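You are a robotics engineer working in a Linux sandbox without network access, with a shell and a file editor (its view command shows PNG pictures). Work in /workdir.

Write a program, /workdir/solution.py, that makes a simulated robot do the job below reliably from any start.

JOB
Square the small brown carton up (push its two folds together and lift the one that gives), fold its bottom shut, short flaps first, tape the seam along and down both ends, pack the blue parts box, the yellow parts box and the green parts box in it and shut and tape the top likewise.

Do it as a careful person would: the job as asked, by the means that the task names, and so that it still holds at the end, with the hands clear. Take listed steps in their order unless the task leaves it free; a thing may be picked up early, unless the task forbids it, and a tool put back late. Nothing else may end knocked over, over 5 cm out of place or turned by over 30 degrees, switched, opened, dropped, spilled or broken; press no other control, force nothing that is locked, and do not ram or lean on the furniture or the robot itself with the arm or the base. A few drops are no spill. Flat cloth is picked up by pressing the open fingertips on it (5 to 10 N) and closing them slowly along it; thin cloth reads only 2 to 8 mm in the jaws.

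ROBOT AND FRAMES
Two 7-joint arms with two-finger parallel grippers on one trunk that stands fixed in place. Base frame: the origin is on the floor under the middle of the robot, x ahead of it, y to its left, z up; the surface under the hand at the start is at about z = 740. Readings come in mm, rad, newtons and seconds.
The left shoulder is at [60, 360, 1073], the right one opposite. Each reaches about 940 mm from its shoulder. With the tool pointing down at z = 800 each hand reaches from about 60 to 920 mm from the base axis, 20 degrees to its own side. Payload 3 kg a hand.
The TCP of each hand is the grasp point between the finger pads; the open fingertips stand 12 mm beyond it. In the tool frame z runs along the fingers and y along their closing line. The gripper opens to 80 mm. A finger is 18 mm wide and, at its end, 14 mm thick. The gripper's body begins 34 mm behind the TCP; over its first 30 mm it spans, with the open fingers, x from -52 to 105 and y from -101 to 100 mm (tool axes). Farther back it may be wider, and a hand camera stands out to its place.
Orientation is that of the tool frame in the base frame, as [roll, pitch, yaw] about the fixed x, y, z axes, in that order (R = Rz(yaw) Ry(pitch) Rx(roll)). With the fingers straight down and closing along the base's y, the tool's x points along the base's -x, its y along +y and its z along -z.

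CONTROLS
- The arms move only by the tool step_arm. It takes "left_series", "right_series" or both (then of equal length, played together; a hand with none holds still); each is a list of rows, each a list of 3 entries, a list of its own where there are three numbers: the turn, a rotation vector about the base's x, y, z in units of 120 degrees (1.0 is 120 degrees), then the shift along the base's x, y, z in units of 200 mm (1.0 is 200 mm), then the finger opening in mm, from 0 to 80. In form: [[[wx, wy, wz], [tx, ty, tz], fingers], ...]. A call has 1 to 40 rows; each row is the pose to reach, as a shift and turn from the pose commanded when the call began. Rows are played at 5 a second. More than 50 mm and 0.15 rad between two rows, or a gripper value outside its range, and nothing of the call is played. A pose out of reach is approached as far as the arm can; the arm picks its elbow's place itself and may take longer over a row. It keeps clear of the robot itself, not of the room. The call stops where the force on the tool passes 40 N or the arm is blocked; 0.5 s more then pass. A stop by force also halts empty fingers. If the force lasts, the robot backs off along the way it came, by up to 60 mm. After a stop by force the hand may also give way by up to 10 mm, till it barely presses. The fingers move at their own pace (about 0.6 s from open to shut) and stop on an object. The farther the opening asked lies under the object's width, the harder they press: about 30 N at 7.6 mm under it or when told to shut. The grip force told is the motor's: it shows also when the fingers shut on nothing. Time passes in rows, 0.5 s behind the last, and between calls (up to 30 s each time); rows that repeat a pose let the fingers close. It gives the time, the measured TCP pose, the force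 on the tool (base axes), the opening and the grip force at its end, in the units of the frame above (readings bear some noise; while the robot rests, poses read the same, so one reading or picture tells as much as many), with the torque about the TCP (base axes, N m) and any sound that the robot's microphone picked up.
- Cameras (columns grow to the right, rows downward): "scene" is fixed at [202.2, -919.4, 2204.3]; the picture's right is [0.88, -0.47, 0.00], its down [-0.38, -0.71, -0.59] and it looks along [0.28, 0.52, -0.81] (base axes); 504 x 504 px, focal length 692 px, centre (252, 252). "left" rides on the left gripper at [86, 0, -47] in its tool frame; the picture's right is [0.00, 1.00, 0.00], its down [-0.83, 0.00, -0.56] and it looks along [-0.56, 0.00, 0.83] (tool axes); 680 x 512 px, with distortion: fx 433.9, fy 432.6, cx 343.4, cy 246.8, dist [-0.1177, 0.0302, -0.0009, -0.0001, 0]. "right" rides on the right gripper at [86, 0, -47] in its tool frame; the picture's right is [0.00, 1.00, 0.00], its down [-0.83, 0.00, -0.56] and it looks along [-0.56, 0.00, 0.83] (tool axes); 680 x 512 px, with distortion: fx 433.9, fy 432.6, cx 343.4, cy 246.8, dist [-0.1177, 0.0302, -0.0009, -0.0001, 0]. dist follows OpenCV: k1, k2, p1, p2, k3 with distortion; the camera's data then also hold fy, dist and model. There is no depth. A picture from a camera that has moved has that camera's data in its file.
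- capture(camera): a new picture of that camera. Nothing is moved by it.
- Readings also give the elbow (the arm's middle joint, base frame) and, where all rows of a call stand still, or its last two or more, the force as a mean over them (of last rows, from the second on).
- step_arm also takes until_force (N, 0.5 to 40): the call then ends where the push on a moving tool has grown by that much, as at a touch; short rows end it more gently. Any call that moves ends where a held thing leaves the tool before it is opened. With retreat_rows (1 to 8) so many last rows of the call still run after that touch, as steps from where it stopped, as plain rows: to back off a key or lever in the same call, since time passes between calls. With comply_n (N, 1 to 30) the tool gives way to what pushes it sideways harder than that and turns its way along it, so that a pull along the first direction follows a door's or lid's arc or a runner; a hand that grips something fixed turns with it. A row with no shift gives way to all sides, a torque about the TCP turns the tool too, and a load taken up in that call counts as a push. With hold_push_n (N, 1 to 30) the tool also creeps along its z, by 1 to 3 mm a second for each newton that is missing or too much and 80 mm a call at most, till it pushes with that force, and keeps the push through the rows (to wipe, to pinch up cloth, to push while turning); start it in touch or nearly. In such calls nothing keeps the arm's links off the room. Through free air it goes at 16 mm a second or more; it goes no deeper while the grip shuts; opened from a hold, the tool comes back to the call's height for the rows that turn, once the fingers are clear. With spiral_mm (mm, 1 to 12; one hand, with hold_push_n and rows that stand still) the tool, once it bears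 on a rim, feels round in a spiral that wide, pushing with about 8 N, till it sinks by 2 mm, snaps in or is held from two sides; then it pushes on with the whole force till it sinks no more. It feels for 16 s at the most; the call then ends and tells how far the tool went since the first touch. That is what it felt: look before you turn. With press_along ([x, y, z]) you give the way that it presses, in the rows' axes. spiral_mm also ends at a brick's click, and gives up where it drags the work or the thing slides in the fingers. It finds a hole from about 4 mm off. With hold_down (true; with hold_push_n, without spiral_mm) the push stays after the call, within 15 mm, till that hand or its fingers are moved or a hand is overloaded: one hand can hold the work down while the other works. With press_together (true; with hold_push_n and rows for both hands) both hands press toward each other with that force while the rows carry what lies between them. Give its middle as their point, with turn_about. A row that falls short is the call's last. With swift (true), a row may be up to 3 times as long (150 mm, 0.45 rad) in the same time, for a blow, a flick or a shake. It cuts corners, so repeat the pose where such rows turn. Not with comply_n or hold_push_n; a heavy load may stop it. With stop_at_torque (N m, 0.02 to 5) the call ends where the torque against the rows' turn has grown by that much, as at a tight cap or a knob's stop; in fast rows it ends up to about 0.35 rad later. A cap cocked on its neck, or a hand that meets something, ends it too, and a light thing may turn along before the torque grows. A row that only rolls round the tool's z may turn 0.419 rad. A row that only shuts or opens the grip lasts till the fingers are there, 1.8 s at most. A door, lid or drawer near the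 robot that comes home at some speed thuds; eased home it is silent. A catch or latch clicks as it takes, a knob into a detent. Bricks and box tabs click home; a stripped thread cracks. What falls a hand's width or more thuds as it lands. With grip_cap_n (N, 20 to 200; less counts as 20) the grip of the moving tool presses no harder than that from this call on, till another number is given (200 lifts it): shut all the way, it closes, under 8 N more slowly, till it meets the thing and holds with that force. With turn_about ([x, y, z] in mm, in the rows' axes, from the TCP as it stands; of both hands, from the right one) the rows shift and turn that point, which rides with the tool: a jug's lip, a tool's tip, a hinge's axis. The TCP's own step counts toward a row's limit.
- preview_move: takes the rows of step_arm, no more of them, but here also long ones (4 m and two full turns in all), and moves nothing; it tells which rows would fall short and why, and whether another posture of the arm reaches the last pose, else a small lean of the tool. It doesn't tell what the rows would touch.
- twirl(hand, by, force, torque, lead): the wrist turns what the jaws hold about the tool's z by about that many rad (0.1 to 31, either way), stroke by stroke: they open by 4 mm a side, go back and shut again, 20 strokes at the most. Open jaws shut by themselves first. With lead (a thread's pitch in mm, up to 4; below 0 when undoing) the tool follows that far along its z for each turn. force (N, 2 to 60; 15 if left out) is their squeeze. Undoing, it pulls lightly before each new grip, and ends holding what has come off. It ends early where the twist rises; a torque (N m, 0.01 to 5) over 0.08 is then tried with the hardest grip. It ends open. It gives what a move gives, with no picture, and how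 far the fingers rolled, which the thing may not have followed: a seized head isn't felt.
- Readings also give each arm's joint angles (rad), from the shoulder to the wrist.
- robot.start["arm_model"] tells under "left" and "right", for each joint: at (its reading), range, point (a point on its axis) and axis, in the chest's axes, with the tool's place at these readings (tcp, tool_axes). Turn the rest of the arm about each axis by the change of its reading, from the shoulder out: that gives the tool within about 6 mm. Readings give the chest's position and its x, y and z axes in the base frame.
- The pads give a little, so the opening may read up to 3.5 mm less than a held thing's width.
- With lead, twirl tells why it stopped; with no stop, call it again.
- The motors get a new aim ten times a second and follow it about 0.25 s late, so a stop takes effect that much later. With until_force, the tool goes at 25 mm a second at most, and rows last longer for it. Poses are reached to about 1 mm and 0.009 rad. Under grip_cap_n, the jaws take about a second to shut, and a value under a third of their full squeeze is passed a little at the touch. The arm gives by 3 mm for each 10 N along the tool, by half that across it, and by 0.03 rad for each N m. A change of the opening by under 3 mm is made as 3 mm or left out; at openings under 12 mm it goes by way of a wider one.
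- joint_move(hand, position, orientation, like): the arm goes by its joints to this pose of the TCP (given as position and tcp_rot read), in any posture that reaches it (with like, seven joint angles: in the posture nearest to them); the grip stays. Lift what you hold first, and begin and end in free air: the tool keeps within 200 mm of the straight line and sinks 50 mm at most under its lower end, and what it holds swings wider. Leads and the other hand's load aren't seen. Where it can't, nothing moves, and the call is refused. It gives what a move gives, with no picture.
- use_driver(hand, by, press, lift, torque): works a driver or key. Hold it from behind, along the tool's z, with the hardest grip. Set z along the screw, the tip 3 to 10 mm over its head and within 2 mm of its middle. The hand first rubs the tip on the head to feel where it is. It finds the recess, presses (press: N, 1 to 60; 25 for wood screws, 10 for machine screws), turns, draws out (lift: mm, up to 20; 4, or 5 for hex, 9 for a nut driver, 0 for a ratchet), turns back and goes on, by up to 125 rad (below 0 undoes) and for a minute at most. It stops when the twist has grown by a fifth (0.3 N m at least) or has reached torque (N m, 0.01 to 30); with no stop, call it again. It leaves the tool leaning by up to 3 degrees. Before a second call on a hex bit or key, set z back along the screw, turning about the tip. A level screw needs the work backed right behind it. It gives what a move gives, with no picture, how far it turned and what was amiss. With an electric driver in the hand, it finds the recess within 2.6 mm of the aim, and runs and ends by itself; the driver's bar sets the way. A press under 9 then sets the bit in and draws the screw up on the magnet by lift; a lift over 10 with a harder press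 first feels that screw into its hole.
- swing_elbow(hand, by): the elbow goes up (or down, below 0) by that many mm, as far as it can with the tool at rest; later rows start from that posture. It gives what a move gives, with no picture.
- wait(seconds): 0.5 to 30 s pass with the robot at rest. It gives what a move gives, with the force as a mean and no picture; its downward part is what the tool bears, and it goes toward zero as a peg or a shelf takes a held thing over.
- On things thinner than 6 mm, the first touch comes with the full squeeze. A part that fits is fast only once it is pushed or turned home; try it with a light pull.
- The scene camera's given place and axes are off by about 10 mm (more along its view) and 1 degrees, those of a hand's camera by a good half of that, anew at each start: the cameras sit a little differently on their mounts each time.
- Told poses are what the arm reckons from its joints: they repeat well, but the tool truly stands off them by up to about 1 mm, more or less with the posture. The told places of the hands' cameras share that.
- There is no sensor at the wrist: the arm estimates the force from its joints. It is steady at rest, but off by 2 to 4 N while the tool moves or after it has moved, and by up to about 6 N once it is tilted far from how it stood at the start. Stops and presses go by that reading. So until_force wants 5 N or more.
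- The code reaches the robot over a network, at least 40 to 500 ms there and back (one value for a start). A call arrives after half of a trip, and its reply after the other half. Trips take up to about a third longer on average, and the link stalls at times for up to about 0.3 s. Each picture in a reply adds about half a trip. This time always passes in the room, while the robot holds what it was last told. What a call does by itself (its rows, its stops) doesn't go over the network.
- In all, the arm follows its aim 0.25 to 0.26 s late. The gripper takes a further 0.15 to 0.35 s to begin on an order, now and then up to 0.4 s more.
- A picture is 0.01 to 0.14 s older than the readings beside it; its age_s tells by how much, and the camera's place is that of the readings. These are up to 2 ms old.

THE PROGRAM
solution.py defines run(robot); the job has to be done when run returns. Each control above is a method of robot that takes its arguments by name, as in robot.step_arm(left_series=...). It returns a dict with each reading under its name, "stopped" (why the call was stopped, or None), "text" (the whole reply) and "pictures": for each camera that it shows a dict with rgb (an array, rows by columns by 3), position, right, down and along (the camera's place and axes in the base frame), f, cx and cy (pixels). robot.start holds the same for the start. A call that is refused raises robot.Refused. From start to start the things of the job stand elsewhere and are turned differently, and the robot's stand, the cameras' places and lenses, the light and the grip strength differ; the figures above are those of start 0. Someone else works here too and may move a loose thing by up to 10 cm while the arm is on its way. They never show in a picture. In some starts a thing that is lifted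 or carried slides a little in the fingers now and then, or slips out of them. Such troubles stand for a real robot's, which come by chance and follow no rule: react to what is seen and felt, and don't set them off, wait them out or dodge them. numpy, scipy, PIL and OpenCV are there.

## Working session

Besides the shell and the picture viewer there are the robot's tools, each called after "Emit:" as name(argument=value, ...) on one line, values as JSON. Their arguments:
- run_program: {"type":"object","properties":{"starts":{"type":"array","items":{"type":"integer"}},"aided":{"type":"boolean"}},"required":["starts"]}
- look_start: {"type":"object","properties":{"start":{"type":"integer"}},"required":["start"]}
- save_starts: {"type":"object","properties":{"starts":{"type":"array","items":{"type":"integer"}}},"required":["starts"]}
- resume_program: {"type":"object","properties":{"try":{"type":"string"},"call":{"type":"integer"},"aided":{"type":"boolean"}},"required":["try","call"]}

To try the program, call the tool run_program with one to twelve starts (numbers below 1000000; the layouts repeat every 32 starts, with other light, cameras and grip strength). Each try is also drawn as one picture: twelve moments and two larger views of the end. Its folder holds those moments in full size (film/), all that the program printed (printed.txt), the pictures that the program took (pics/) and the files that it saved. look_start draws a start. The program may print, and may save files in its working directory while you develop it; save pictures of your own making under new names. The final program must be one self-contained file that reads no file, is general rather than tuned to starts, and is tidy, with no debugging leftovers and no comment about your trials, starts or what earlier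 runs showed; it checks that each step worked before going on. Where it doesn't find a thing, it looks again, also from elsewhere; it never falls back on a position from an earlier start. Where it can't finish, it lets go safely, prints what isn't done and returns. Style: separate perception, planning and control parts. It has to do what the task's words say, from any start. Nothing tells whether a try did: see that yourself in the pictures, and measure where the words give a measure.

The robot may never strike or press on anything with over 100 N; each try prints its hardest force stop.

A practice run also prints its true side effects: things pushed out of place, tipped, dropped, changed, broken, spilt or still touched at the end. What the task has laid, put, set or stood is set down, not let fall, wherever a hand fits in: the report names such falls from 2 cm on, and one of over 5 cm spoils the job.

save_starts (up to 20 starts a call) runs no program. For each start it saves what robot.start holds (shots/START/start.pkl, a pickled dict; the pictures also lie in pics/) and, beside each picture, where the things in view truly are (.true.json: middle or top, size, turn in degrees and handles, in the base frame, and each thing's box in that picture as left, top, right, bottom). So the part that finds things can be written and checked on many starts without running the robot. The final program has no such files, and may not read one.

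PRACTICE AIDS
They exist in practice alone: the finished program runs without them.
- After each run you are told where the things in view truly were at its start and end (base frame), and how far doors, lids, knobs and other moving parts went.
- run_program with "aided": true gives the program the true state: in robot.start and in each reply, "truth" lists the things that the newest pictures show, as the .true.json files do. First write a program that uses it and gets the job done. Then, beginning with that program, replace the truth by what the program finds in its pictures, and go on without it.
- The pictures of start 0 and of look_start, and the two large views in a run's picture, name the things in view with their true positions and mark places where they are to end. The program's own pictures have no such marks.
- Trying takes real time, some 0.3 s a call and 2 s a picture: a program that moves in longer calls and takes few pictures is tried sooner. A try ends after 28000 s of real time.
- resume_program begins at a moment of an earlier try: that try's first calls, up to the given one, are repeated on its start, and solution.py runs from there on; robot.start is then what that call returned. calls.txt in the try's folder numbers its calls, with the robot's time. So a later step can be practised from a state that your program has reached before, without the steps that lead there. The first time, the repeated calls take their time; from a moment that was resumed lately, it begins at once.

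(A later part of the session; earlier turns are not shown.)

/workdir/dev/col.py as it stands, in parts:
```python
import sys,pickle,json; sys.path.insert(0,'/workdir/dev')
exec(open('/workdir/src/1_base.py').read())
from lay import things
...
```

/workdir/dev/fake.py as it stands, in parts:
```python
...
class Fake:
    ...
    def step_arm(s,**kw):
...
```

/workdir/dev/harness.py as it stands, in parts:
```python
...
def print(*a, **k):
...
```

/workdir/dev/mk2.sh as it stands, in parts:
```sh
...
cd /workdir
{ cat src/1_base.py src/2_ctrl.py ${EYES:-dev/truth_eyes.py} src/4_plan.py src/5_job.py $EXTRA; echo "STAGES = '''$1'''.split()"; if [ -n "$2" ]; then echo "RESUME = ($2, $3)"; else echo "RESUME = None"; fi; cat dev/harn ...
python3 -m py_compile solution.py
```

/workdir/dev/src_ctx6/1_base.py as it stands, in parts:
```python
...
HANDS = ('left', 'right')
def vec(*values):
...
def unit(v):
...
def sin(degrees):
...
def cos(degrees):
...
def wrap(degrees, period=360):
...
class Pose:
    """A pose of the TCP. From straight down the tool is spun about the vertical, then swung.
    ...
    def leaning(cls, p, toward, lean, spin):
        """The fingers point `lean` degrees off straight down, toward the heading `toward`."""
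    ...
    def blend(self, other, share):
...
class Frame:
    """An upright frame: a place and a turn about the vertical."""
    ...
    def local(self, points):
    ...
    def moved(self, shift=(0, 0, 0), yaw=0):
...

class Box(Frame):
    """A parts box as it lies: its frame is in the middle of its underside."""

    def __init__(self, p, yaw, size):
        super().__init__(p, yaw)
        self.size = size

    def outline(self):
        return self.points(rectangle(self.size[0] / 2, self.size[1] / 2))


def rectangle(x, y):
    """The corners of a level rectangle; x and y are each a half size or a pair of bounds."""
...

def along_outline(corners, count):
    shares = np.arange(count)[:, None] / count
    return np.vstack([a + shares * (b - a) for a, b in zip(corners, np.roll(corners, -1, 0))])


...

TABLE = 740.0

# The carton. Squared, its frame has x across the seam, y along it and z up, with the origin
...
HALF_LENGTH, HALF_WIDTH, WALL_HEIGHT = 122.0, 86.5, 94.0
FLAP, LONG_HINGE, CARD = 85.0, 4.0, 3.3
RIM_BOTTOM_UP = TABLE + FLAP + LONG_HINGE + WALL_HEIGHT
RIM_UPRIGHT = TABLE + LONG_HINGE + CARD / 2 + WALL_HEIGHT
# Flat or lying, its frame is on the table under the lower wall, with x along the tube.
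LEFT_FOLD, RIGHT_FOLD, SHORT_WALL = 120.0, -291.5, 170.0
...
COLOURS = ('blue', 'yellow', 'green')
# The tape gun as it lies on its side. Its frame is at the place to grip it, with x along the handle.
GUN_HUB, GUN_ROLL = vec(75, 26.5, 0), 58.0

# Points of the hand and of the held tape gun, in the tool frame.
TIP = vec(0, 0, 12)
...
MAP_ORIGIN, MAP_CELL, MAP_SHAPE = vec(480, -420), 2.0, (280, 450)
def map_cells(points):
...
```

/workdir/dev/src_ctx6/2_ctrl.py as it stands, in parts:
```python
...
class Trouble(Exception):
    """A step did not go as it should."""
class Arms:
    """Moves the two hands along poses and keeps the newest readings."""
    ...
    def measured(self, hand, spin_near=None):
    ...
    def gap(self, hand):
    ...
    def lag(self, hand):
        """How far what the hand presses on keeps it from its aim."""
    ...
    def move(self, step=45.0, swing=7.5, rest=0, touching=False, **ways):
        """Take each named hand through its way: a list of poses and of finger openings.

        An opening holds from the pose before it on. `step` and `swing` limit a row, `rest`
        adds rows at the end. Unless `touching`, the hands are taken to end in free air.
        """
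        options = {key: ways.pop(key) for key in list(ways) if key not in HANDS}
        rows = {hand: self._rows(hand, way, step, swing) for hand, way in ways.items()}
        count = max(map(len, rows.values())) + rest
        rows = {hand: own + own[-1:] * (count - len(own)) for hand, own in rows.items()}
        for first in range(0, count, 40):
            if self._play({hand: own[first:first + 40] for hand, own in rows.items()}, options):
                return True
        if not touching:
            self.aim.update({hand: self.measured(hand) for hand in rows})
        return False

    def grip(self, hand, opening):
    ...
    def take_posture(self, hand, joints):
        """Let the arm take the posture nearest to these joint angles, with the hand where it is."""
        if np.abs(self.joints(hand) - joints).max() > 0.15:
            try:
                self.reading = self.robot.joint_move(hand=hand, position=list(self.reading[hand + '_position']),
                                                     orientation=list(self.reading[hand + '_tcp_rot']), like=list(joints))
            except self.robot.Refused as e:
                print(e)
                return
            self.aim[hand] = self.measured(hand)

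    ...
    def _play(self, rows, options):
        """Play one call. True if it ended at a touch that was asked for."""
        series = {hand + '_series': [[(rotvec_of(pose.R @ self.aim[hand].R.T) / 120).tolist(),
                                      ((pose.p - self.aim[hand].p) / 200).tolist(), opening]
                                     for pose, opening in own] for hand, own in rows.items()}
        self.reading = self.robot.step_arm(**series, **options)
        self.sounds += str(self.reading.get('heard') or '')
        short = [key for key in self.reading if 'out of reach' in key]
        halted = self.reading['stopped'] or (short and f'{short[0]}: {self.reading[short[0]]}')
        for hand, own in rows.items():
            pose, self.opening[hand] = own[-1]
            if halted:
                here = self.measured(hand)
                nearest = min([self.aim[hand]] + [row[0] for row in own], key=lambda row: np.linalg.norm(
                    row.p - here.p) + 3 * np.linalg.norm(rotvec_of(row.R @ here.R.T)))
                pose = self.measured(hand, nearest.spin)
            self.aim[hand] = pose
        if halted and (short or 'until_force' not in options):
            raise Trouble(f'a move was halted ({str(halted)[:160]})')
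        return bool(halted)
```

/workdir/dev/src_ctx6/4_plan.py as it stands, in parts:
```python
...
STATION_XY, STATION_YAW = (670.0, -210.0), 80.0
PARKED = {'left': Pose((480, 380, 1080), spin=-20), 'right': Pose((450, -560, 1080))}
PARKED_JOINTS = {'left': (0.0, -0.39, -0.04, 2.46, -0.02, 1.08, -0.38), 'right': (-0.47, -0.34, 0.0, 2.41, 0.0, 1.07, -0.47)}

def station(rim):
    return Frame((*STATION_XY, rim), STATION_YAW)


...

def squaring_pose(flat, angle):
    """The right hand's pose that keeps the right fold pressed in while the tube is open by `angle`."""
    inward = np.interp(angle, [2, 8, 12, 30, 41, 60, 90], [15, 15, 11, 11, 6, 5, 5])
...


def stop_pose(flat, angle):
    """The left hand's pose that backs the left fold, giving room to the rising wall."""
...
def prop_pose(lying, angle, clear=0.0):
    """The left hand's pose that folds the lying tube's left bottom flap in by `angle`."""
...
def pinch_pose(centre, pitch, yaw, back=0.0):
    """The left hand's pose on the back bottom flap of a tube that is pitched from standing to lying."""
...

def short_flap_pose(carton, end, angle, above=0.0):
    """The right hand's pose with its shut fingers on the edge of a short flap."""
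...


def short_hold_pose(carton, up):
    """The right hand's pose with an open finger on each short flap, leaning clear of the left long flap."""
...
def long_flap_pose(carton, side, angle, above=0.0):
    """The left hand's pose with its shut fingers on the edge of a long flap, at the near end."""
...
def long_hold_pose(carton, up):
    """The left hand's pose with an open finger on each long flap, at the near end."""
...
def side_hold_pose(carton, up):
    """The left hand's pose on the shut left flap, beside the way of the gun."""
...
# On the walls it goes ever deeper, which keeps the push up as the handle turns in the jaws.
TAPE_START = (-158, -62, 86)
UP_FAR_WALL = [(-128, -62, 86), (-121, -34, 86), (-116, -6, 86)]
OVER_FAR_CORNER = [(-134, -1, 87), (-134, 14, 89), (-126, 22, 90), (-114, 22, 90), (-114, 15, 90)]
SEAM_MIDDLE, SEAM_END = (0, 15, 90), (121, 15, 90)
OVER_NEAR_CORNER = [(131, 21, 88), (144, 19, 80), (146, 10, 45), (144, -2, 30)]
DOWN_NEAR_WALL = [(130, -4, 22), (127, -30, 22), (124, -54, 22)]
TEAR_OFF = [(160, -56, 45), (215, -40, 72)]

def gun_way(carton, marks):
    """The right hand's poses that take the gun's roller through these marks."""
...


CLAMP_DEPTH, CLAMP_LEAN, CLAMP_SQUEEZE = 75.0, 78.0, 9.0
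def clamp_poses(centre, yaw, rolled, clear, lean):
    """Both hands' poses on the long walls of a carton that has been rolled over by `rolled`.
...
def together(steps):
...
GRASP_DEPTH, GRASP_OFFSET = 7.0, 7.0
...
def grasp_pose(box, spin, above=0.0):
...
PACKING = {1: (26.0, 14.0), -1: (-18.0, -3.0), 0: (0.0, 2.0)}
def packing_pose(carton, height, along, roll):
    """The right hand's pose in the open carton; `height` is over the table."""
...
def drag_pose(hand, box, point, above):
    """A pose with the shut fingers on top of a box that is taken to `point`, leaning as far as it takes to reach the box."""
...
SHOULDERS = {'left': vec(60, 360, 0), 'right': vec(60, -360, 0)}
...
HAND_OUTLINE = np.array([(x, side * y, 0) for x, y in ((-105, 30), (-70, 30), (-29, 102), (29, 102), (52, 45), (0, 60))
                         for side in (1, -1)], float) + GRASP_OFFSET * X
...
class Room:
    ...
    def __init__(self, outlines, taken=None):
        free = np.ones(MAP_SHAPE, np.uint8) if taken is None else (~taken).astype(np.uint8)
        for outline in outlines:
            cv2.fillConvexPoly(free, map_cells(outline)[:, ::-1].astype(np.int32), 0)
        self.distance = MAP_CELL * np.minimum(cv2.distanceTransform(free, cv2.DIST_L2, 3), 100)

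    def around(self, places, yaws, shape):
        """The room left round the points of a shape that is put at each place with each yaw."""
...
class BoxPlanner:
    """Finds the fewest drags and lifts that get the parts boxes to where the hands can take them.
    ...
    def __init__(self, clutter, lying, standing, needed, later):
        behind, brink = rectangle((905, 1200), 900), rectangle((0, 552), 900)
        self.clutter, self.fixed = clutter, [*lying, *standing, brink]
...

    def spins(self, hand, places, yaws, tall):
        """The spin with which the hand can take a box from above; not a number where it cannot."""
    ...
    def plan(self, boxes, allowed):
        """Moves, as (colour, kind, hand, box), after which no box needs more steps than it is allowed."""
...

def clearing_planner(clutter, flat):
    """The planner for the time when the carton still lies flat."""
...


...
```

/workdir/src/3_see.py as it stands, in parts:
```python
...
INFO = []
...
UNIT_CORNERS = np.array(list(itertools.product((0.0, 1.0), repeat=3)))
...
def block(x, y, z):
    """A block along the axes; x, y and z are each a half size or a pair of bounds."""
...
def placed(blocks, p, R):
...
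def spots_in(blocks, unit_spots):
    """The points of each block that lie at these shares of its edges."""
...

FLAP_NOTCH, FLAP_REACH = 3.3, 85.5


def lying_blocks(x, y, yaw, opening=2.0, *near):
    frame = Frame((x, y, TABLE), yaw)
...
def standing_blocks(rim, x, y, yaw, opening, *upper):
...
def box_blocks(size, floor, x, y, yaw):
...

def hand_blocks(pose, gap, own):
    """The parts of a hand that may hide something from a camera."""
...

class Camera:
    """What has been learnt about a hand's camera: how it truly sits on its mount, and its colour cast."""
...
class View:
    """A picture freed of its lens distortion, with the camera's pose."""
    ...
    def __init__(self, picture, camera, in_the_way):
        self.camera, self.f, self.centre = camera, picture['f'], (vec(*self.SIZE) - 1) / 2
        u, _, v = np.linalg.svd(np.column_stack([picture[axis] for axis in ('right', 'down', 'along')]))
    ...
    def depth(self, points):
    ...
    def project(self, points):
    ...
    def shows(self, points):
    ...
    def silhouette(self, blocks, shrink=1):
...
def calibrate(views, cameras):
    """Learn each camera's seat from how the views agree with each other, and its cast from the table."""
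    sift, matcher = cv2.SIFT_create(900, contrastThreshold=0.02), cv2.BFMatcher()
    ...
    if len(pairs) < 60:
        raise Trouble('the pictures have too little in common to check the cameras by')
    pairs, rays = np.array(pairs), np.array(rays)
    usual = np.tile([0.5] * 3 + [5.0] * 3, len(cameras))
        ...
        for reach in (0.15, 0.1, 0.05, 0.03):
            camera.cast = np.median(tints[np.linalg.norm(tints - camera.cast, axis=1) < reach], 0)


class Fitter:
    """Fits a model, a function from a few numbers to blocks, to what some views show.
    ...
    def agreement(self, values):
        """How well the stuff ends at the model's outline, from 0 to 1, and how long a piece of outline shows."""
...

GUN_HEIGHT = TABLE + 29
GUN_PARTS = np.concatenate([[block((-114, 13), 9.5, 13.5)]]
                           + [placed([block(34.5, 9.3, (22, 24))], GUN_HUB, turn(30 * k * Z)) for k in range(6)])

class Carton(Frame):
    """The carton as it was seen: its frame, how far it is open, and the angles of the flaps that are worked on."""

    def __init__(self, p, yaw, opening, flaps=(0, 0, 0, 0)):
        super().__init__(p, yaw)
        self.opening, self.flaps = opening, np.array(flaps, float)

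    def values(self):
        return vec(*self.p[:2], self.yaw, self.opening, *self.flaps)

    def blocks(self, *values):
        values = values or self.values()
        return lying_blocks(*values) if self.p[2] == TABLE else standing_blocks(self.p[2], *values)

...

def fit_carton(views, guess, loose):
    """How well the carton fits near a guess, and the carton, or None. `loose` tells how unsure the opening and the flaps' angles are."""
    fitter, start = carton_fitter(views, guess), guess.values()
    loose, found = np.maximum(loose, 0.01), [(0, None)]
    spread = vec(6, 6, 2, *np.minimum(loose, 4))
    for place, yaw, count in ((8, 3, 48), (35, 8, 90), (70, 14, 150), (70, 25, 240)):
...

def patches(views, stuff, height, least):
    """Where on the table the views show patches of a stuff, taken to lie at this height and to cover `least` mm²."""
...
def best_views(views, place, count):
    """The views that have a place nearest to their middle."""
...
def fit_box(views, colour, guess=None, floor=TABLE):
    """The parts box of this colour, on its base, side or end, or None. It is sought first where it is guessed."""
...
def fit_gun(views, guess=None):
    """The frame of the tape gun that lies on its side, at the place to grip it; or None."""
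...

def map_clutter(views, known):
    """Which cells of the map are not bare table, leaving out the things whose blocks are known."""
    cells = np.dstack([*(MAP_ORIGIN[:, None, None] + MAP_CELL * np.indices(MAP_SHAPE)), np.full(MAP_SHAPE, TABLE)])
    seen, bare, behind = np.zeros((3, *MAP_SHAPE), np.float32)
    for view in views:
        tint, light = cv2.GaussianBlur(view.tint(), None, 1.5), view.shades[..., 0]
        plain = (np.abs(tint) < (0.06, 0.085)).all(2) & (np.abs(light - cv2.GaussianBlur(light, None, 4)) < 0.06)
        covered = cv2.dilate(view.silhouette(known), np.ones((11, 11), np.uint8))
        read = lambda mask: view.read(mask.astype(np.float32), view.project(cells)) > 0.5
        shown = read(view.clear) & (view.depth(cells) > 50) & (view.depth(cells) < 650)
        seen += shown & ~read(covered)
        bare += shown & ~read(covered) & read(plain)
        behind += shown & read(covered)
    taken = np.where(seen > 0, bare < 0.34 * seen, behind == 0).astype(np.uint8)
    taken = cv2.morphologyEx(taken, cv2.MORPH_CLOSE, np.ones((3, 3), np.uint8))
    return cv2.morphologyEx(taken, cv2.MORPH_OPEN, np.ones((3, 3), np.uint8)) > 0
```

View /tmp/m.png

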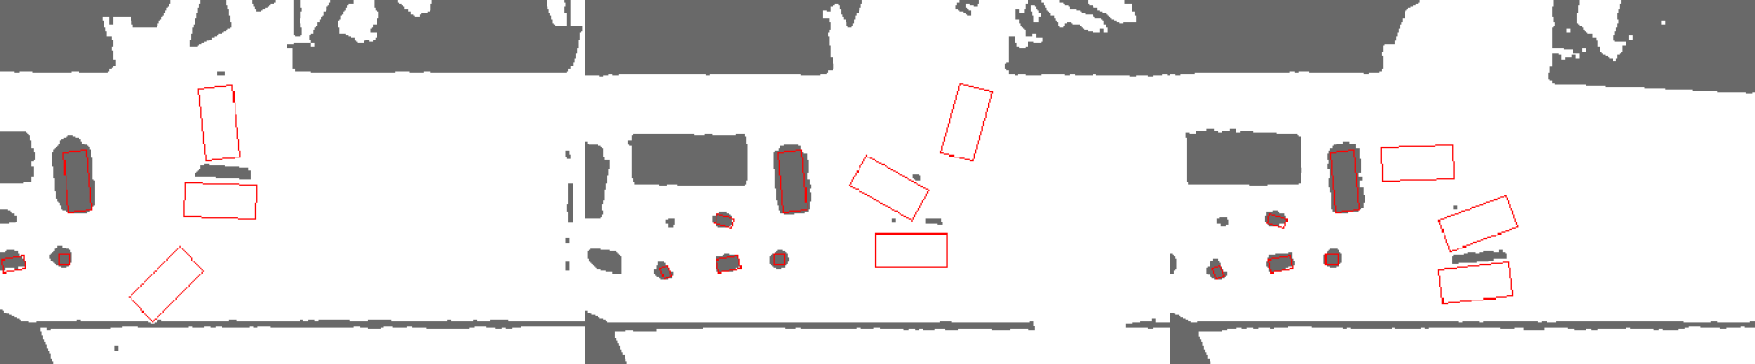

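```bash
cd /workdir; python3 - <<'E'
def edit(p):
    global s,path
    path=p; s=open(p).read()
def save(): open(path,'w').write(s)
def rep(a,b):
    global s
    assert s.count(a)==1,(s.count(a),a)
    s=s.replace(a,b)

edit('src/1_base.py')
rep('''class Box(Frame):''','''class Carton(Frame):
    """The carton as it was seen: its frame, how far it is squared, and the angles of the flaps that are worked on."""

    def __init__(self, p, yaw, opening, flaps=(0, 0, 0, 0)):
        super().__init__(p, yaw)
        self.opening, self.flaps = opening, np.array(flaps, float)

    def with_flaps(self, angles):
        """The carton with other angles of some flaps, given by their index."""
        return Carton(self.p, self.yaw, self.opening, [angles.get(index, now) for index, now in enumerate(self.flaps)])


class Box(Frame):''')
rep("TABLE = 740.0\n","TABLE, BRINK = 740.0, 552.0\n")
rep("# Flat or lying, its frame","""# Its flaps are numbered: the long ones by the side of x that they are on, the short ones by the end of y.
LONG_FLAP, SHORT_FLAP = {-1: 0, 1: 2}, {1: 1, -1: 3}
FLAP_NOTCH, FLAP_REACH = 3.3, 85.5
# Flat or lying, its frame""")
rep("GUN_HUB, GUN_ROLL = vec(75, 26.5, 0), 58.0\n","GUN_HEIGHT, GUN_HUB = TABLE + 29, vec(75, 26.5, 0)\n")
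rep('''def along_outline(''','''def hull(*outlines):
    points = np.vstack(outlines)
    return points[cv2.convexHull(points[:, :2].astype(np.float32), returnPoints=False)[:, 0]]


def along_outline(''')
save()

edit('src/3_see.py')
rep("\n\nFLAP_NOTCH, FLAP_REACH = 3.3, 85.5\n","")
rep("GUN_HEIGHT = TABLE + 29\n","")
a=s.index("class Carton(Frame):"); b=s.index("def fit_carton(")
s=s[:a]+'''def carton_values(carton):
    return vec(*carton.p[:2], carton.yaw, carton.opening, *carton.flaps)


def carton_model(height):
    return lying_blocks if height == TABLE else lambda *values: standing_blocks(height, *values)


def carton_fitter(views, carton):
    return Fitter(carton_model(carton.p[2]), views, 'card', carton.p, 3.5, solid=-1)


'''+s[b:]
rep("guess.values()","carton_values(guess)")
rep('''        self.camera, self.f, self.centre = camera,''','''        self.source = picture, camera, in_the_way
        self.camera, self.f, self.centre = camera,''')
rep('''def patches(''','''def carton_stays(views, carton):
    """Whether these views, which may be too close to fit it by, have the carton where it was."""
    share, length = carton_fitter(views, carton).agreement(carton_values(carton))
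    INFO.append((round(float(share), 2), int(length)))
    return share > 0.5 or length < 60


def tape_shows(views, carton, spots):
    """At how large a share of these spots of the seam the colour differs from that of the card on both sides."""
    across = np.array([-46, -12, 12, 46])[:, None, None] * X
    points, seen, taped = carton.points(spots + across), False, False
    for view in views:
        shown = view.shows(points.reshape(-1, 3)).reshape(4, -1).all(0)
        yellow = view.read(cv2.GaussianBlur(view.shades[..., 2], None, 1.5), view.project(points))
        seen, taped = seen | shown, taped | shown & (yellow[1:3].min(0) - yellow[::3].max(0) > 0.04)
        INFO.append((100 * (yellow[1:3].min(0) - yellow[::3].max(0))[shown]).round().astype(int).tolist())
    return taped.sum() / max(seen.sum(), len(spots) / 2)


def patches(''')
a=s.index("def map_clutter(")
s=s[:a]+'''def map_clutter(views, known):
    """Which cells of the map are not bare table, leaving out the things whose blocks are known and their shadows."""
    cells = np.dstack([*(MAP_ORIGIN[:, None, None] + MAP_CELL * np.indices(MAP_SHAPE)), np.full(MAP_SHAPE, TABLE)])
    seen, bare, behind = np.zeros((3, *MAP_SHAPE), np.float32)
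    for view in views:
        tint, light = cv2.GaussianBlur(view.tint(), None, 1.5), view.shades[..., 0]
        plain = (np.abs(tint) < (0.06, 0.085)).all(2) & (np.abs(light - cv2.GaussianBlur(light, None, 4)) < 0.06)
        covered = cv2.dilate(view.silhouette(known), np.ones((11, 11), np.uint8))
        read = lambda mask: view.read(mask.astype(np.float32), view.project(cells)) > 0.5
        shown = read(view.clear) & (view.depth(cells) > 50) & (view.depth(cells) < 650)
        seen += shown & ~read(covered)
        bare += shown & ~read(covered) & read(plain)
        behind += shown & read(covered)
    taken = (np.where(seen > 0, bare < 0.34 * seen, behind == 0) & (cells[..., 0] > BRINK + 10)).astype(np.uint8)
    for change in (cv2.MORPH_CLOSE, cv2.MORPH_OPEN):
        taken = cv2.morphologyEx(taken, change, np.ones((3, 3), np.uint8))
    labels = cv2.connectedComponents(taken)[1]
    apart = map_distances([hull(corners) for corners in spots_in(known, UNIT_CORNERS)]) > 30
    return (taken > 0) & np.isin(labels, labels[apart])


class Eyes:
    """Takes pictures with the hands' cameras."""

    def __init__(self, robot, arms):
        self.robot, self.arms = robot, arms
        self.cameras, self.calibrated = {hand: Camera() for hand in HANDS}, False

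    def look(self, *hands, load=()):
        """A view from each of these hands. `load` are the blocks of what is carried."""
        views = []
        for hand in hands:
            blocks = [hand_blocks(self.arms.measured(other), self.arms.gap(other), other == hand) for other in HANDS]
            picture = self.robot.capture(camera=hand)['pictures'][hand]
            views.append(View(picture, self.cameras[hand], np.concatenate([*blocks, *load])))
        return views

    def checked(self, views):
        """The same views once the cameras are calibrated, which the first ones of the table serve for."""
        if not self.calibrated:
            self.calibrated = calibrate(views, list(self.cameras.values()))
            views = [View(*view.source) for view in views]
        return views
'''
rep('''        raise Trouble('the pictures have too little in common to check the cameras by')
''','''        return False
''')
rep('''and its cast from the table."""''','''and its cast from the table. True if they can be learnt."""''')
rep('''< reach], 0)
''','''< reach], 0)
    return True
''')
save()

edit('src/1_base.py')
s+='''

def map_distances(outlines, taken=None):
    """For each cell of the map, how far it is from these outlines and from the cells that are taken."""
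    free = np.ones(MAP_SHAPE, np.uint8) if taken is None else (~taken).astype(np.uint8)
    for outline in outlines:
        cv2.fillConvexPoly(free, map_cells(outline)[:, ::-1].astype(np.int32), 0)
    return MAP_CELL * np.minimum(cv2.distanceTransform(free, cv2.DIST_L2, 3), 100)
'''
save()

edit('src/4_plan.py')
rep('''        free = np.ones(MAP_SHAPE, np.uint8) if taken is None else (~taken).astype(np.uint8)
        for outline in outlines:
            cv2.fillConvexPoly(free, map_cells(outline)[:, ::-1].astype(np.int32), 0)
        self.distance = MAP_CELL * np.minimum(cv2.distanceTransform(free, cv2.DIST_L2, 3), 100)
''','''        self.distance = map_distances(outlines, taken)
''')
a=s.index("def station("); b=s.index("def squaring_pose(")
s=s[:a]+'''# Poses of the left and the right hand from which the whole table is seen, and shifts of them for another look.
SURVEY = [(Pose((500, 110, 1080)), Pose((500, -260, 1080))),
          (Pose((560, 40, 1030), spin=25), Pose((520, -520, 1080), spin=10)),
          (Pose((520, 280, 1070), spin=-30), Pose((600, -340, 1040), spin=-50)),
          (Pose((640, 240, 1060), spin=-85), Pose((650, -520, 1060), spin=75)),
          (Pose.leaning((690, 170, 1040), -30, 15, -140), Pose.leaning((720, -420, 1040), 20, 15, 135)),
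          (Pose.leaning((690, 90, 1050), 0, 34, -180), Pose.leaning((690, -300, 1050), 0, 34, 180))]
SURVEY_SHIFTS = (vec(0, 0, 0), vec(-30, -90, 30), vec(-10, 90, 10))


def station(rim, opening=88, flaps=(0, 0, 0, 0)):
    return Carton((*STATION_XY, rim), STATION_YAW, opening, flaps)


def headroom(carton):
    """The height from which on a hand, and a parts box in it, pass over the carton."""
    if carton.p[2] == TABLE:
        return TABLE + 160 + 90 * sin(carton.opening)
    return carton.p[2] + 155


# The gun as discs (middle, radius, height), and where the right hand comes near it (x, y, height of its underside).
GUN_DISCS = [(GUN_HUB, 58, 54), (vec(178, -33, 0), 16, 54)] + [(x * X, 10, 43) for x in range(-114, 14, 12)]
SQUARING_ZONES = [((-95, 115), (-345, -280), 50), ((-20, 40), (-422, -345), 45), ((-30, 50), (-335, -290), 0)]
CLAMP_ZONES = [((-200, -80), (-35, 35), 20)]


def gun_room(gun, frame, zones):
    """How much room the lying gun leaves to some zones of a frame."""
    gaps = []
    for (middle, radius, height), (x, y, underside) in itertools.product(GUN_DISCS, zones):
        if height > underside:
            spot, (low, high) = frame.local(gun.points(middle))[:2], np.transpose([x, y])
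            gaps.append(np.linalg.norm(spot - np.clip(spot, low, high)) - radius)
    return min(gaps)


def squaring_place(flat, gun):
    """Where the flat carton has to lie: its bottom flaps out over the table's edge, its right fold clear of the gun."""
    hinge = flat.points((-WALL_HEIGHT / 2, LEFT_FOLD, 0))[0]
    if 570 < hinge < 600 and abs(flat.yaw) < 7 and -310 < flat.p[1] < 20 and gun_room(gun, flat, SQUARING_ZONES) > 7:
        return flat
    places = [Frame((588 + WALL_HEIGHT / 2, y, TABLE), 0) for y in range(-300, 11, 10)]
    return min(places, key=lambda place: abs(place.p[1] - flat.p[1]) + 20 * max(16 - gun_room(gun, place, SQUARING_ZONES), 0))


def slide_pose(flat, above):
    """The right hand's pose with its open fingers on the middle of the flat carton."""
    return flat.pose((0, -85, 13.3 + above), by=TIP)


'''+s[b:]
rep('''def short_flap_pose(''','''def watch_pose(carton, hand):
    """A pose from which the hand's camera sees the standing carton's flaps and one of its long walls."""
    return carton.pose((280, 20, 210), -180, 70, 0) if hand == 'left' else carton.pose((-135, 0, 265), 0, 55, -180)


def short_flap_pose(''')
rep('''def gun_way(''','''SEAM_SPOTS = np.array([(0, y, LONG_HINGE + CARD) for y in range(-110, 111, 10)], float)


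def tail_spots(end):
    return np.array([(0, end * (HALF_LENGTH + CARD / 2), -down) for down in range(8, 33, 3)], float)


def tail_view_way(carton, end):
    """The right hand's way to where its camera sees the tape on an end wall."""
    if end > 0:
        return [Pose((600, -400, 1100), spin=20), Pose((470, -220, 1080)), Pose.leaning(vec(*carton.points((0, HALF_LENGTH, 0))[:2], carton.p[2]) + (-80, -30, 50), 0, 25, 0)]
    return [Pose((640, -420, 1100), spin=20), Pose((780, -400, 1050), spin=120), Pose.leaning((835, -380, carton.p[2] + 60), 110, 15, 125)]


def gun_way(''')
rep("behind, brink = rectangle((905, 1200), 900), rectangle((0, 552), 900)","behind, brink = rectangle((905, 1200), 900), rectangle((0, BRINK), 900)")
a=s.index("def clearing_planner(")
s=s[:a]+'''def footprint(carton, margin):
    return carton.points(rectangle(HALF_WIDTH + margin, HALF_LENGTH + margin))


def clamp_room(carton):
    """The room beside the carton that the left hand needs to turn it over."""
    return carton.points(rectangle((HALF_WIDTH, HALF_WIDTH + 135), 50))


def clearing_planner(clutter, flat, place):
    """The planner for the time when the carton still lies flat, and is to be squared up at `place`."""
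    outline, carton = rectangle(138, (RIGHT_FOLD, LEFT_FOLD)), station(RIM_BOTTOM_UP)
    needed = [hull(flat.points(outline), place.points(outline)), place.points(rectangle((-250, 25), (0, 190))),
              place.points(rectangle((0, 150), (0, 150))), footprint(carton, 30), clamp_room(carton.moved((15, 0, 0)))]
    return BoxPlanner(clutter, [flat.points(outline)], [], needed, footprint(carton, 8))


def turning_planner(clutter, carton):
    goal = station(RIM_UPRIGHT)
    needed = [clamp_room(carton), hull(footprint(carton, 15), footprint(goal, 15))]
    return BoxPlanner(clutter, [], [footprint(carton, 4)], needed, footprint(goal, 8))


def packing_planner(clutter, carton):
    return BoxPlanner(clutter, [], [footprint(carton, 4)], [], footprint(carton, 4))
'''
save()

edit('src/2_ctrl.py')
rep('''            except self.robot.Refused as e:
                print(e)
                return''','''            except self.robot.Refused:
                return''')
rep('''        self.reading = self.robot.step_arm(**series, **options)
''','''        try:
            self.reading = self.robot.step_arm(**series, **options)
        except self.robot.Refused as refusal:
            raise Trouble(f'a move was refused ({refusal})') from refusal
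''')
save()
E
cat > src/5_job.py <<'E'


# ======================================================================================
# The job
# ======================================================================================

SHUT = dict.fromkeys(range(4), 90)
PATIENCE = 12


class Job:
    """Does whichever step the carton's state calls for. Each step ends with a look at what it has done."""

    def __init__(self, robot):
        self.arms = Arms(robot)
        self.eyes = Eyes(robot, self.arms)
        self.carton = self.gun = self.gun_home = self.clutter = None
        self.boxes, self.packed, self.taped = dict.fromkeys(COLOURS), {}, set()
        self.unsure = True
        self.put_down = None

    def run(self):
        troubles = 0
        while troubles < PATIENCE and (step := self.next_step()):
            try:
                step()
            except Trouble as trouble:
                print(f'Trouble in {step.__name__}: {trouble}.')
                troubles += 1
                self.let_go()
        self.let_go()
        left = self.not_done()
        print('Not done: ' + '; '.join(left) + '.' if left else 'Done.')

    def next_step(self):
        if self.unsure:
            return self.look_round
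        rim, flaps = self.carton.p[2], self.carton.flaps
        if rim == TABLE:
            return self.square_up if self.carton.opening < 65 else self.stand_up
        if rim == RIM_UPRIGHT and self.boxes:
            return self.pack
        if rim in self.taped:
            return self.turn_over if rim == RIM_BOTTOM_UP else None
        if min(flaps[1::2]) < 52 and max(flaps[::2]) < 25:
            return self.fold_short
        return self.fold_long if min(flaps[::2]) < 25 else self.tape_seam

    def not_done(self):
        squared = self.carton is not None and self.carton.opening > 65
        steps = {'squaring the carton up': squared, 'shutting and taping its bottom': RIM_BOTTOM_UP in self.taped,
                 **{f'packing the {colour} parts box': colour in self.packed for colour in COLOURS},
                 'shutting and taping its top': RIM_UPRIGHT in self.taped}
        return [step for step, done in steps.items() if not done]

    def let_go(self):
        """Put down what is held and take both hands out of the way."""
        arms, put_down = self.arms, self.put_down
        self.put_down, self.unsure = None, True
        for action in [put_down] * bool(put_down) + [lambda hand=hand: self.withdraw(hand) for hand in HANDS[::-1]]:
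            try:
                action()
            except Trouble as trouble:
                print(f'Trouble in letting go: {trouble}.')

    def withdraw(self, hand):
        here = self.arms.aim[hand]
        if here.p[2] < self.headroom():
            self.arms.move(**{hand: here + -50 * here.R[:, 2]}, step=15)
        self.park(hand)

    # ---- Getting about ----

    def headroom(self):
        return headroom(self.carton) if self.carton else TABLE + 160

    def high_way(self, hand, pose):
        here = self.arms.aim[hand]
        return [here + max(self.headroom() - here.p[2], 0) * Z, pose + max(self.headroom() - pose.p[2], 0) * Z, pose]

    def park(self, *hands):
        arms = self.arms
        away = [hand for hand in hands if np.linalg.norm(arms.aim[hand].p - PARKED[hand].p) > 10]
        if away:
            arms.move(**{hand: self.high_way(hand, PARKED[hand]) for hand in away})
        for hand in away:
            arms.take_posture(hand, PARKED_JOINTS[hand])

    def hover(self, hand, pose):
        """Bring a hand over its work by a high way, with the other one parked."""
        self.park(HANDS[1 - HANDS.index(hand)])
        self.arms.move(**{hand: self.high_way(hand, pose)})

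    def turned_like(self, hand, pose):
        here = self.arms.aim[hand]
        return abs(here.spin - pose.spin) < 30 and np.linalg.norm(here.swing - pose.swing) < 50

    # ---- Looking ----

    def look_round(self):
        """Find all things anew, from further places if need be."""
        views, raised = [], 0 if self.carton is None else 80
        for shift in SURVEY_SHIFTS:
            for left, right in SURVEY:
                self.arms.move(left=left + (shift + raised * Z), right=right + (shift + raised * Z), rest=1)
                views += self.eyes.look(*HANDS)
            views = self.eyes.checked(views)
            carton, gun = find_carton(views, self.carton, RIM_BOTTOM_UP in self.taped), fit_gun(views, self.gun)
            boxes = {colour: fit_box(views, colour, box) for colour, box in self.boxes.items()}
            missing = [name for name, thing in {'carton': carton, 'tape gun': gun, **boxes}.items() if thing is None]
            if not missing:
                break
        else:
            raise Trouble('not found: ' + ', '.join(missing))
        self.carton, self.gun, self.boxes, self.unsure = carton, gun, boxes, False
        if self.clutter is None:
            known = [carton_model(TABLE)(*carton_values(carton))] + [box_blocks(box.size, TABLE, *box.p[:2], box.yaw) for box in boxes.values()]
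            self.clutter, self.gun_home = map_clutter(views, np.concatenate(known)), gun
        self.park(*HANDS)

    def see_carton(self, *hands, guess=None, load=()):
        carton = fit_carton(self.eyes.look(*hands, load=load), guess or self.carton)[1]
        if carton is None:
            raise Trouble('the carton is not as it should be')
        self.carton = carton
        return carton

    def check_carton(self, *hands):
        if not carton_stays(self.eyes.look(*hands), self.carton):
            raise Trouble('the carton has moved')

    def watch(self, *hands):
        """Bring hands to where their cameras see the standing carton."""
        ways = {}
        for hand in hands:
            pose = watch_pose(self.carton, hand)
            if self.turned_like(hand, pose):
                ways[hand] = self.high_way(hand, pose)[::2]
            else:
                self.park(hand)
                ways[hand] = [Pose((560, 230, 1130), spin=-20), pose] if hand == 'left' else [pose]
        self.arms.move(**ways)

    def see_box(self, hand, colour):
        """Look at a parts box again. True if it lies where it was taken to be."""
        views, box = self.eyes.look(hand), self.boxes[colour]
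        found = fit_box(views, colour, box)
        if found is None:
            raise Trouble(f'the {colour} parts box is not where it was')
        self.boxes[colour] = found
        return np.linalg.norm(found.p - box.p) < 10 and abs(wrap(found.yaw - box.yaw, 180)) < 12 and found.size is box.size

    # ---- Squaring up ----

    def square_up(self):
        place = squaring_place(self.carton, self.gun)
        self.arrange(clearing_planner(self.clutter, self.carton, place), dict.fromkeys(COLOURS, 1))
        self.park(*HANDS)
        if place is self.carton:
            self.push_folds()
            self.prop()
        else:
            self.slide_carton(place)

    def slide_carton(self, place):
        arms, flat = self.arms, self.carton
        arms.move(left=Pose((500, flat.p[1] + 190, 1040), spin=-30), right=[80, slide_pose(flat, 250)])
        flat = self.see_carton(*HANDS)
        arms.move(right=slide_pose(flat, 25))
        self.check_carton('left')
        arms.move(right=slide_pose(flat, 10))
        arms.move(right=slide_pose(flat, -6), step=6, rest=1, touching=True)
        arms.move(right=slide_pose(place, -6) + 2 * unit(place.p - flat.p), step=10, swing=2, rest=1, touching=True)
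        arms.move(right=slide_pose(place, 250))
        self.see_carton(*HANDS, guess=Carton(place.p, place.yaw, flat.opening))

    def push_folds(self):
        """Push the two folds together and lift the right one, which gives."""
        arms, flat = self.arms, self.carton
        wide = lambda above: {'left': stop_pose(flat, flat.opening) + (11 * flat.R[:, 1] + above * Z),
                              'right': squaring_pose(flat, flat.opening) + (-26 * flat.R[:, 1] + above * Z)}
        arms.move(left=[12, wide(110)['left']], right=[30, wide(110)['right']])
        flat = self.see_carton(*HANDS)
        arms.move(**wide(30), step=20)
        self.check_carton(*HANDS)
        arms.move(**wide(8), step=11)
        arms.move(**wide(0), step=2.5)
        arms.move(left=stop_pose(flat, flat.opening), right=squaring_pose(flat, flat.opening), step=4, rest=2, touching=True)
        angles = [angle for angle in (3, 4, 5, 6.5, 8, 10, 12, *range(15, 94, 3), 95, 92, 89.5) if angle > flat.opening]
        arms.move(left=[stop_pose(flat, angle) for angle in angles], right=[squaring_pose(flat, angle) for angle in angles], touching=True)

    def prop(self):
        """Bend one short flap in while the right hand holds the tube square, so that it stays open."""
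        arms, lying = self.arms, Carton(self.carton.p, self.carton.yaw, 89)
        arms.move(left=[lying.pose((-20, 200, 130), spin=-90), 0, lying.pose((-130, 200, 200), 20, 50, -130),
                        lying.pose((-230, 90, 190), 0, 86, -180)])
        self.carton = lying
        lying = self.see_carton('left')
        arms.move(left=[prop_pose(lying, 0, 15) + vec(-50, 0, 60), prop_pose(lying, 0, 15)])
        arms.move(left=[prop_pose(lying, angle, -3) for angle in range(0, 91, 6)], step=6, rest=2, touching=True)
        arms.move(left=[prop_pose(lying, 60, 10), prop_pose(lying, 30, 25), lying.pose((-200, 80, 70), 0, 86, -180),
                        lying.pose((-230, 50, 190), 0, 88, -180)], step=20)
        corner = arms.aim['right']
        arms.move(right=[corner + 9 * Z, corner + vec(0, -15, 45)], step=5)
        arms.move(right=[80, lying.pose((-60, -220, 330), spin=55)])
        self.see_carton(*HANDS, guess=Carton(lying.p, lying.yaw, 85, (0, 42, 0, 0)))

    def stand_up(self):
        """Take the lying tube by its upper bottom flap and stand it on its top flaps."""
        arms, lying = self.arms, self.carton
        centre, yaw = lying.points((0, -SHORT_WALL / 2 * cos(lying.opening) / 2, HALF_WIDTH + CARD / 2)), lying.yaw
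        arms.move(left=[40, lying.pose((-230, 50, 190), 0, 88, -180), pinch_pose(centre, 90, yaw, 50)],
                  right=lying.pose((-60, -220, 330), spin=55))
        self.check_carton('right')
        arms.move(left=pinch_pose(centre, 90, yaw), step=15)
        self.put_down = lambda: self.release_flap()
        if not 1.5 < arms.grip('left', 0) < 7:
            raise Trouble('the flap is not in the fingers')
        self.park('right')
        goal = station(RIM_BOTTOM_UP, 82, lying.flaps)
        aloft, middle = vec(560, -190, 935), goal.p - WALL_HEIGHT / 2 * Z
        way = [pinch_pose(centre + 70 * Z, 90, yaw), pinch_pose(aloft, 90, yaw)]
        way += [pinch_pose(aloft, 90 * (1 - t), yaw + (goal.yaw - yaw) * t) for t in np.linspace(0, 1, 22)]
        arms.move(left=way + [pinch_pose(middle + 50 * Z, 0, goal.yaw)], step=20)
        self.carton = goal
        arms.move(left=pinch_pose(middle + 28 * Z, 0, goal.yaw), step=8)
        self.release_flap()
        self.watch(*HANDS)
        self.see_carton(*HANDS)

    def release_flap(self):
        arms, self.put_down = self.arms, None
        if arms.gap('left') > 1.5:
            arms.move(left=arms.aim['left'] + -45 * Z, step=3, touching=True, until_force=5)
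        arms.grip('left', 30)
        arms.move(left=arms.aim['left'] + -50 * arms.aim['left'].R[:, 2])

    # ---- Folding ----

    def fold_short(self):
        """Bend a short flap well past shut, since it springs back."""
        arms, carton = self.arms, self.carton
        end = -1 if carton.flaps[SHORT_FLAP[-1]] < 52 else 1
        self.watch(*HANDS)
        arms.move(right=[0, short_flap_pose(carton, end, 0, 70), short_flap_pose(carton, end, 0, 15)])
        self.check_carton('left')
        arms.move(right=short_flap_pose(carton, end, 0), step=5, rest=1, touching=True)
        arms.move(right=[short_flap_pose(carton, end, angle) for angle in range(4, 121, 4)], rest=2, touching=True)
        arms.move(right=arms.aim['right'] + 140 * Z, step=15)
        arms.opening['right'] = 80
        self.watch(*HANDS)
        self.see_carton(*HANDS, guess=carton.with_flaps({SHORT_FLAP[end]: 75}))

    def bring_left(self, pose):
        """Bring the left hand to a pose over the carton's near end."""
        if not self.turned_like('left', pose):
            self.park('left')
            self.arms.move(left=[Pose((490, 120, 1100), spin=-20), Pose.leaning((470, 0, 1100), 20, 45, -120),
                                 long_flap_pose(self.carton, 1, 0, 40) + 70 * self.carton.R[:, 1]])
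        self.arms.move(left=pose)

    def fold_long(self):
        """Bend a long flap shut; the first one while the right hand holds the short flaps down."""
        arms, carton = self.arms, self.carton
        side = 1 if carton.flaps[LONG_FLAP[1]] < 25 else -1
        out, bend = side * carton.R[:, 0], lambda first, last: [long_flap_pose(carton, side, a) for a in range(first, last + 1, 3)]
        self.watch('right')
        arms.opening['left'] = 0
        self.bring_left(long_flap_pose(carton, side, 0, 35))
        self.check_carton('right')
        if side == 1:
            arms.move(right=[80, short_hold_pose(carton, 110)])
            arms.move(right=short_hold_pose(carton, -2), step=10, rest=1, touching=True)
        arms.move(left=long_flap_pose(carton, side, 0, 15))
        arms.move(left=long_flap_pose(carton, side, 0), step=5, rest=1, touching=True)
        arms.move(left=bend(3, 60), rest=1, touching=True)
        if side == 1:
            arms.move(right=[short_hold_pose(carton, 20) + -8 * out, short_hold_pose(carton, 130) + -20 * out], step=12)
        arms.move(left=bend(63, 90), rest=2, touching=True)
        pressed = arms.aim['left']
        arms.move(left=[pressed + (45 * Z + 15 * out), pressed + (110 * Z + 15 * out)], step=15)
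        self.watch('right')
        self.see_carton(*HANDS, guess=carton.with_flaps({LONG_FLAP[side]: 42, 1: 80, 3: 80}))

    # ---- Taping ----

    def tape_seam(self):
        arms, carton = self.arms, self.carton
        self.watch('right')
        arms.opening['left'] = 80
        self.bring_left(long_hold_pose(carton, 100))
        arms.move(left=long_hold_pose(carton, 75))
        arms.move(left=long_hold_pose(carton, -13), step=6, rest=2, touching=True)
        carton = self.see_carton(*HANDS, guess=carton.with_flaps(SHUT))
        self.take_gun()
        self.lay_tape()
        self.put_gun()
        self.inspect_tape()
        self.taped.add(carton.p[2])

    def take_gun(self):
        arms = self.arms
        arms.move(right=[Pose((600, -430, 1080), spin=-20), 60])
        for above in (170, 50, 50, 50, 50):
            gun = self.gun
            arms.move(right=[arms.aim['right'] + max(GUN_HEIGHT + 70 - arms.aim['right'].p[2], 0) * Z, gun.pose((0, 0, above))], step=35)
            self.gun = fit_gun(self.eyes.look('right'), gun)
            if self.gun is None:
                arms.move(right=gun.pose((-30, 0, 260)))
                self.gun = fit_gun(self.eyes.look('right'), gun)
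            if self.gun is None:
                self.gun = gun
                raise Trouble('the tape gun is not where it was')
            if above < 100 and np.linalg.norm(self.gun.p - gun.p) < 6:
                break
        else:
            raise Trouble('the tape gun does not stay where it is')
        arms.move(right=self.gun.pose((0, 0, 0)), step=25)
        self.put_down = self.put_gun
        if abs(arms.grip('right', 0) - 22) > 3:
            raise Trouble('the tape gun is not in the fingers')
        arms.move(right=[self.gun.pose((0, 0, 80)), GUN_WAITS], step=25)

    def lay_tape(self):
        arms, carton, done = self.arms, self.carton, [TAPE_START]

        def roll(*marks):
            arms.move(right=gun_way(carton, [done[-1], *marks]), rest=1, touching=True)
            done.extend(marks)

        start = gun_way(carton, done)[0]
        arms.move(right=[Pose.leaning((680, -420, 1120), 80, 60, -55), start + 130 * Z, start], step=25, swing=5, rest=1)
        self.eyes.look('right')
        roll(UP_FAR_WALL[0])
        roll(*UP_FAR_WALL[1:])
        roll(*OVER_FAR_CORNER)
        roll(SEAM_MIDDLE)
        self.eyes.look('left', 'right')
        arms.move(left=long_hold_pose(carton, 30) + 30 * carton.R[:, 1], step=10)
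        arms.move(left=[Pose.leaning(carton.points((170, 130, 110)), 0, 25, -150), side_hold_pose(carton, 70), side_hold_pose(carton, 15)])
        arms.move(left=side_hold_pose(carton, -12), step=5, rest=1, touching=True)
        roll(SEAM_END)
        roll(*OVER_NEAR_CORNER, DOWN_NEAR_WALL[0])
        roll(*DOWN_NEAR_WALL[1:])
        roll(*TEAR_OFF)
        arms.move(right=[arms.aim['right'] + vec(0, -60, 130), Pose.leaning((520, -440, 1130), 80, 50, -70), GUN_WAITS], step=30, swing=6)
        self.eyes.look('right')
        arms.move(left=[side_hold_pose(carton, 20), side_hold_pose(carton, 120) + 60 * carton.R[:, 0]], step=15)

    def put_gun(self):
        arms, gun, self.put_down = self.arms, self.gun, None
        if arms.aim['right'].p[2] > GUN_HEIGHT + 20:
            if np.linalg.norm(arms.aim['right'].swing) > 20:
                arms.move(right=[arms.aim['right'] + 100 * Z, GUN_WAITS + 130 * Z, GUN_WAITS], step=25, swing=5)
            arms.move(right=[gun.pose((0, 0, 80)), gun.pose((0, 0, 15))], step=30, swing=6)
            arms.move(right=gun.pose((0, 0, -1)), step=4, rest=1, touching=True)
        arms.grip('right', 60)
        arms.move(right=gun.pose((0, 0, 170)))
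        self.gun = fit_gun(self.eyes.look('right'), gun) or gun

    def inspect_tape(self):
        """See that the flaps stay shut by themselves, and that the tape runs along the seam and down both ends."""
        arms = self.arms
        self.park(*HANDS)
        self.watch(*HANDS)
        views = self.eyes.look(*HANDS)
        carton = fit_carton(views, self.carton.with_flaps(SHUT))[1]
        if carton is None:
            raise Trouble('the flaps have not stayed shut')
        self.carton = carton
        shares = [tape_shows(views, carton, SEAM_SPOTS)]
        self.park('left')
        for end in (-1, 1):
            way = tail_view_way(carton, end)
            arms.move(right=way)
            shares.append(tape_shows(self.eyes.look('right'), carton, tail_spots(end)))
            arms.move(right=way[-2::-1])
        if min(shares) < 0.8:
            raise Trouble('the tape does not reach all the way')

    # ---- Turning over ----

    def turn_over(self):
        """Clamp the carton between both hands, roll it over and stand it on its taped bottom."""
        arms, goal = self.arms, station(RIM_UPRIGHT)
        self.arrange(turning_planner(self.clutter, self.carton), dict.fromkeys(COLOURS, 1))
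        self.park(*HANDS)
        carton = self.carton
        centre, yaw = carton.p - CLAMP_DEPTH * Z, carton.yaw
        wide = clamp_poses(centre + 130 * Z, yaw, 0, 70, CLAMP_LEAN)
        arms.move(left=[80, Pose((560, 200, 1100), spin=-60), wide['left']], right=[0, Pose((620, -450, 1080)), wide['right']])
        self.check_carton(*HANDS)
        arms.move(**together([clamp_poses(centre + up * Z, yaw, 0, clear, CLAMP_LEAN) for up, clear in ((60, 25), (0, 12))]), step=20)
        arms.move(**clamp_poses(centre, yaw, 0, -CLAMP_SQUEEZE, CLAMP_LEAN), step=4, rest=2, touching=True)
        self.check_clamp()
        aloft, down = vec(*goal.p[:2], 940), goal.p + (CLAMP_DEPTH - WALL_HEIGHT) * Z
        clamp = lambda point, yaw, rolled, lean: clamp_poses(point, yaw, rolled, -CLAMP_SQUEEZE, lean)
        arms.move(**together([clamp(centre + t * (aloft - centre), yaw + t * (goal.yaw - yaw), 0, np.interp(t, [0.2, 1], [CLAMP_LEAN, 90]))
                              for t in np.linspace(0, 1, 11)[1:]]), rest=1, touching=True)
        self.check_clamp()
        arms.move(**together([clamp(aloft, goal.yaw, rolled, 90) for rolled in range(5, 181, 5)]), rest=1, touching=True)
        self.carton = goal
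        self.check_clamp()
        arms.move(**together([clamp(aloft + t * (down + 15 * Z - aloft), goal.yaw, 180, np.interp(t, [0, 0.7], [90, CLAMP_LEAN]))
                              for t in np.linspace(0, 1, 13)[1:]]), rest=1, touching=True)
        arms.move(**clamp(down - Z, goal.yaw, 180, CLAMP_LEAN), step=3, rest=1, touching=True)
        arms.move(**clamp_poses(down, goal.yaw, 180, 15, CLAMP_LEAN), step=4)
        arms.move(**together([clamp_poses(down + up * Z, goal.yaw, 180, clear, CLAMP_LEAN) for up, clear in ((50, 45), (210, 70))]))
        self.see_carton(*HANDS)
        arms.move(left=PARKED['left'] + 20 * Z, right=Pose((600, -380, 1100), spin=-60))
        self.park(*HANDS)

    def check_clamp(self):
        across = unit(self.arms.aim['left'].p - self.arms.aim['right'].p)
        if (self.arms.lag('left') - self.arms.lag('right')) @ across < CLAMP_SQUEEZE:
            raise Trouble('the carton is not between the hands')

    # ---- The parts boxes ----

    def arrange(self, planner, allowed):
        """Move parts boxes until none needs more steps to be packed than it is allowed."""
        for _ in range(6):
            moves = planner.plan(self.boxes, allowed)
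            if not moves:
                return
            all(self.drag_box(colour, hand, goal) if kind == 'drag' else self.lift_box(colour, hand, goal, planner)
                for colour, kind, hand, goal in moves)
        raise Trouble('the parts boxes do not stay where they are put')

    def approach(self, hand, colour, pose_at, heights):
        """Come down over a parts box, with a look at each height. True if it has stayed where it was."""
        for above in heights:
            pose = pose_at(self.boxes[colour], above)
            if above == heights[0]:
                self.hover(hand, pose)
            else:
                self.arms.move(**{hand: pose}, step=35)
            if not self.see_box(hand, colour):
                return False
        return True

    def pick(self, hand, colour, planner):
        arms, box = self.arms, self.boxes[colour]
        spin = float(planner.spins(hand, box.p, np.array(box.yaw), planner.tall))
        grasp = lambda box, above=0: grasp_pose(box, spin + wrap(box.yaw - spin, 180), above)
        arms.opening[hand] = box.size[1] + 14
        if not self.approach(hand, colour, grasp, (130, 35)):
            return False
        taken = grasp(self.boxes[colour])
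        arms.move(**{hand: taken}, step=12, rest=1)
        self.put_down = lambda: self.set_box(hand, taken, box.size)
        arms.grip(hand, 0)
        self.check_hold(hand, box.size)
        return True

    def check_hold(self, hand, size):
        if abs(self.arms.gap(hand) - size[1]) > 5:
            raise Trouble('the parts box is not in the fingers')

    def set_box(self, hand, pose, size):
        arms, self.put_down = self.arms, None
        if np.linalg.norm(arms.aim[hand].p - pose.p) > 30:
            arms.move(**{hand: self.high_way(hand, pose + 15 * Z)}, step=30)
        arms.move(**{hand: pose + -0.5 * Z}, step=4, rest=1, touching=True)
        arms.grip(hand, size[1] + 14)
        arms.move(**{hand: pose + 130 * Z})

    def lift_box(self, colour, hand, goal, planner):
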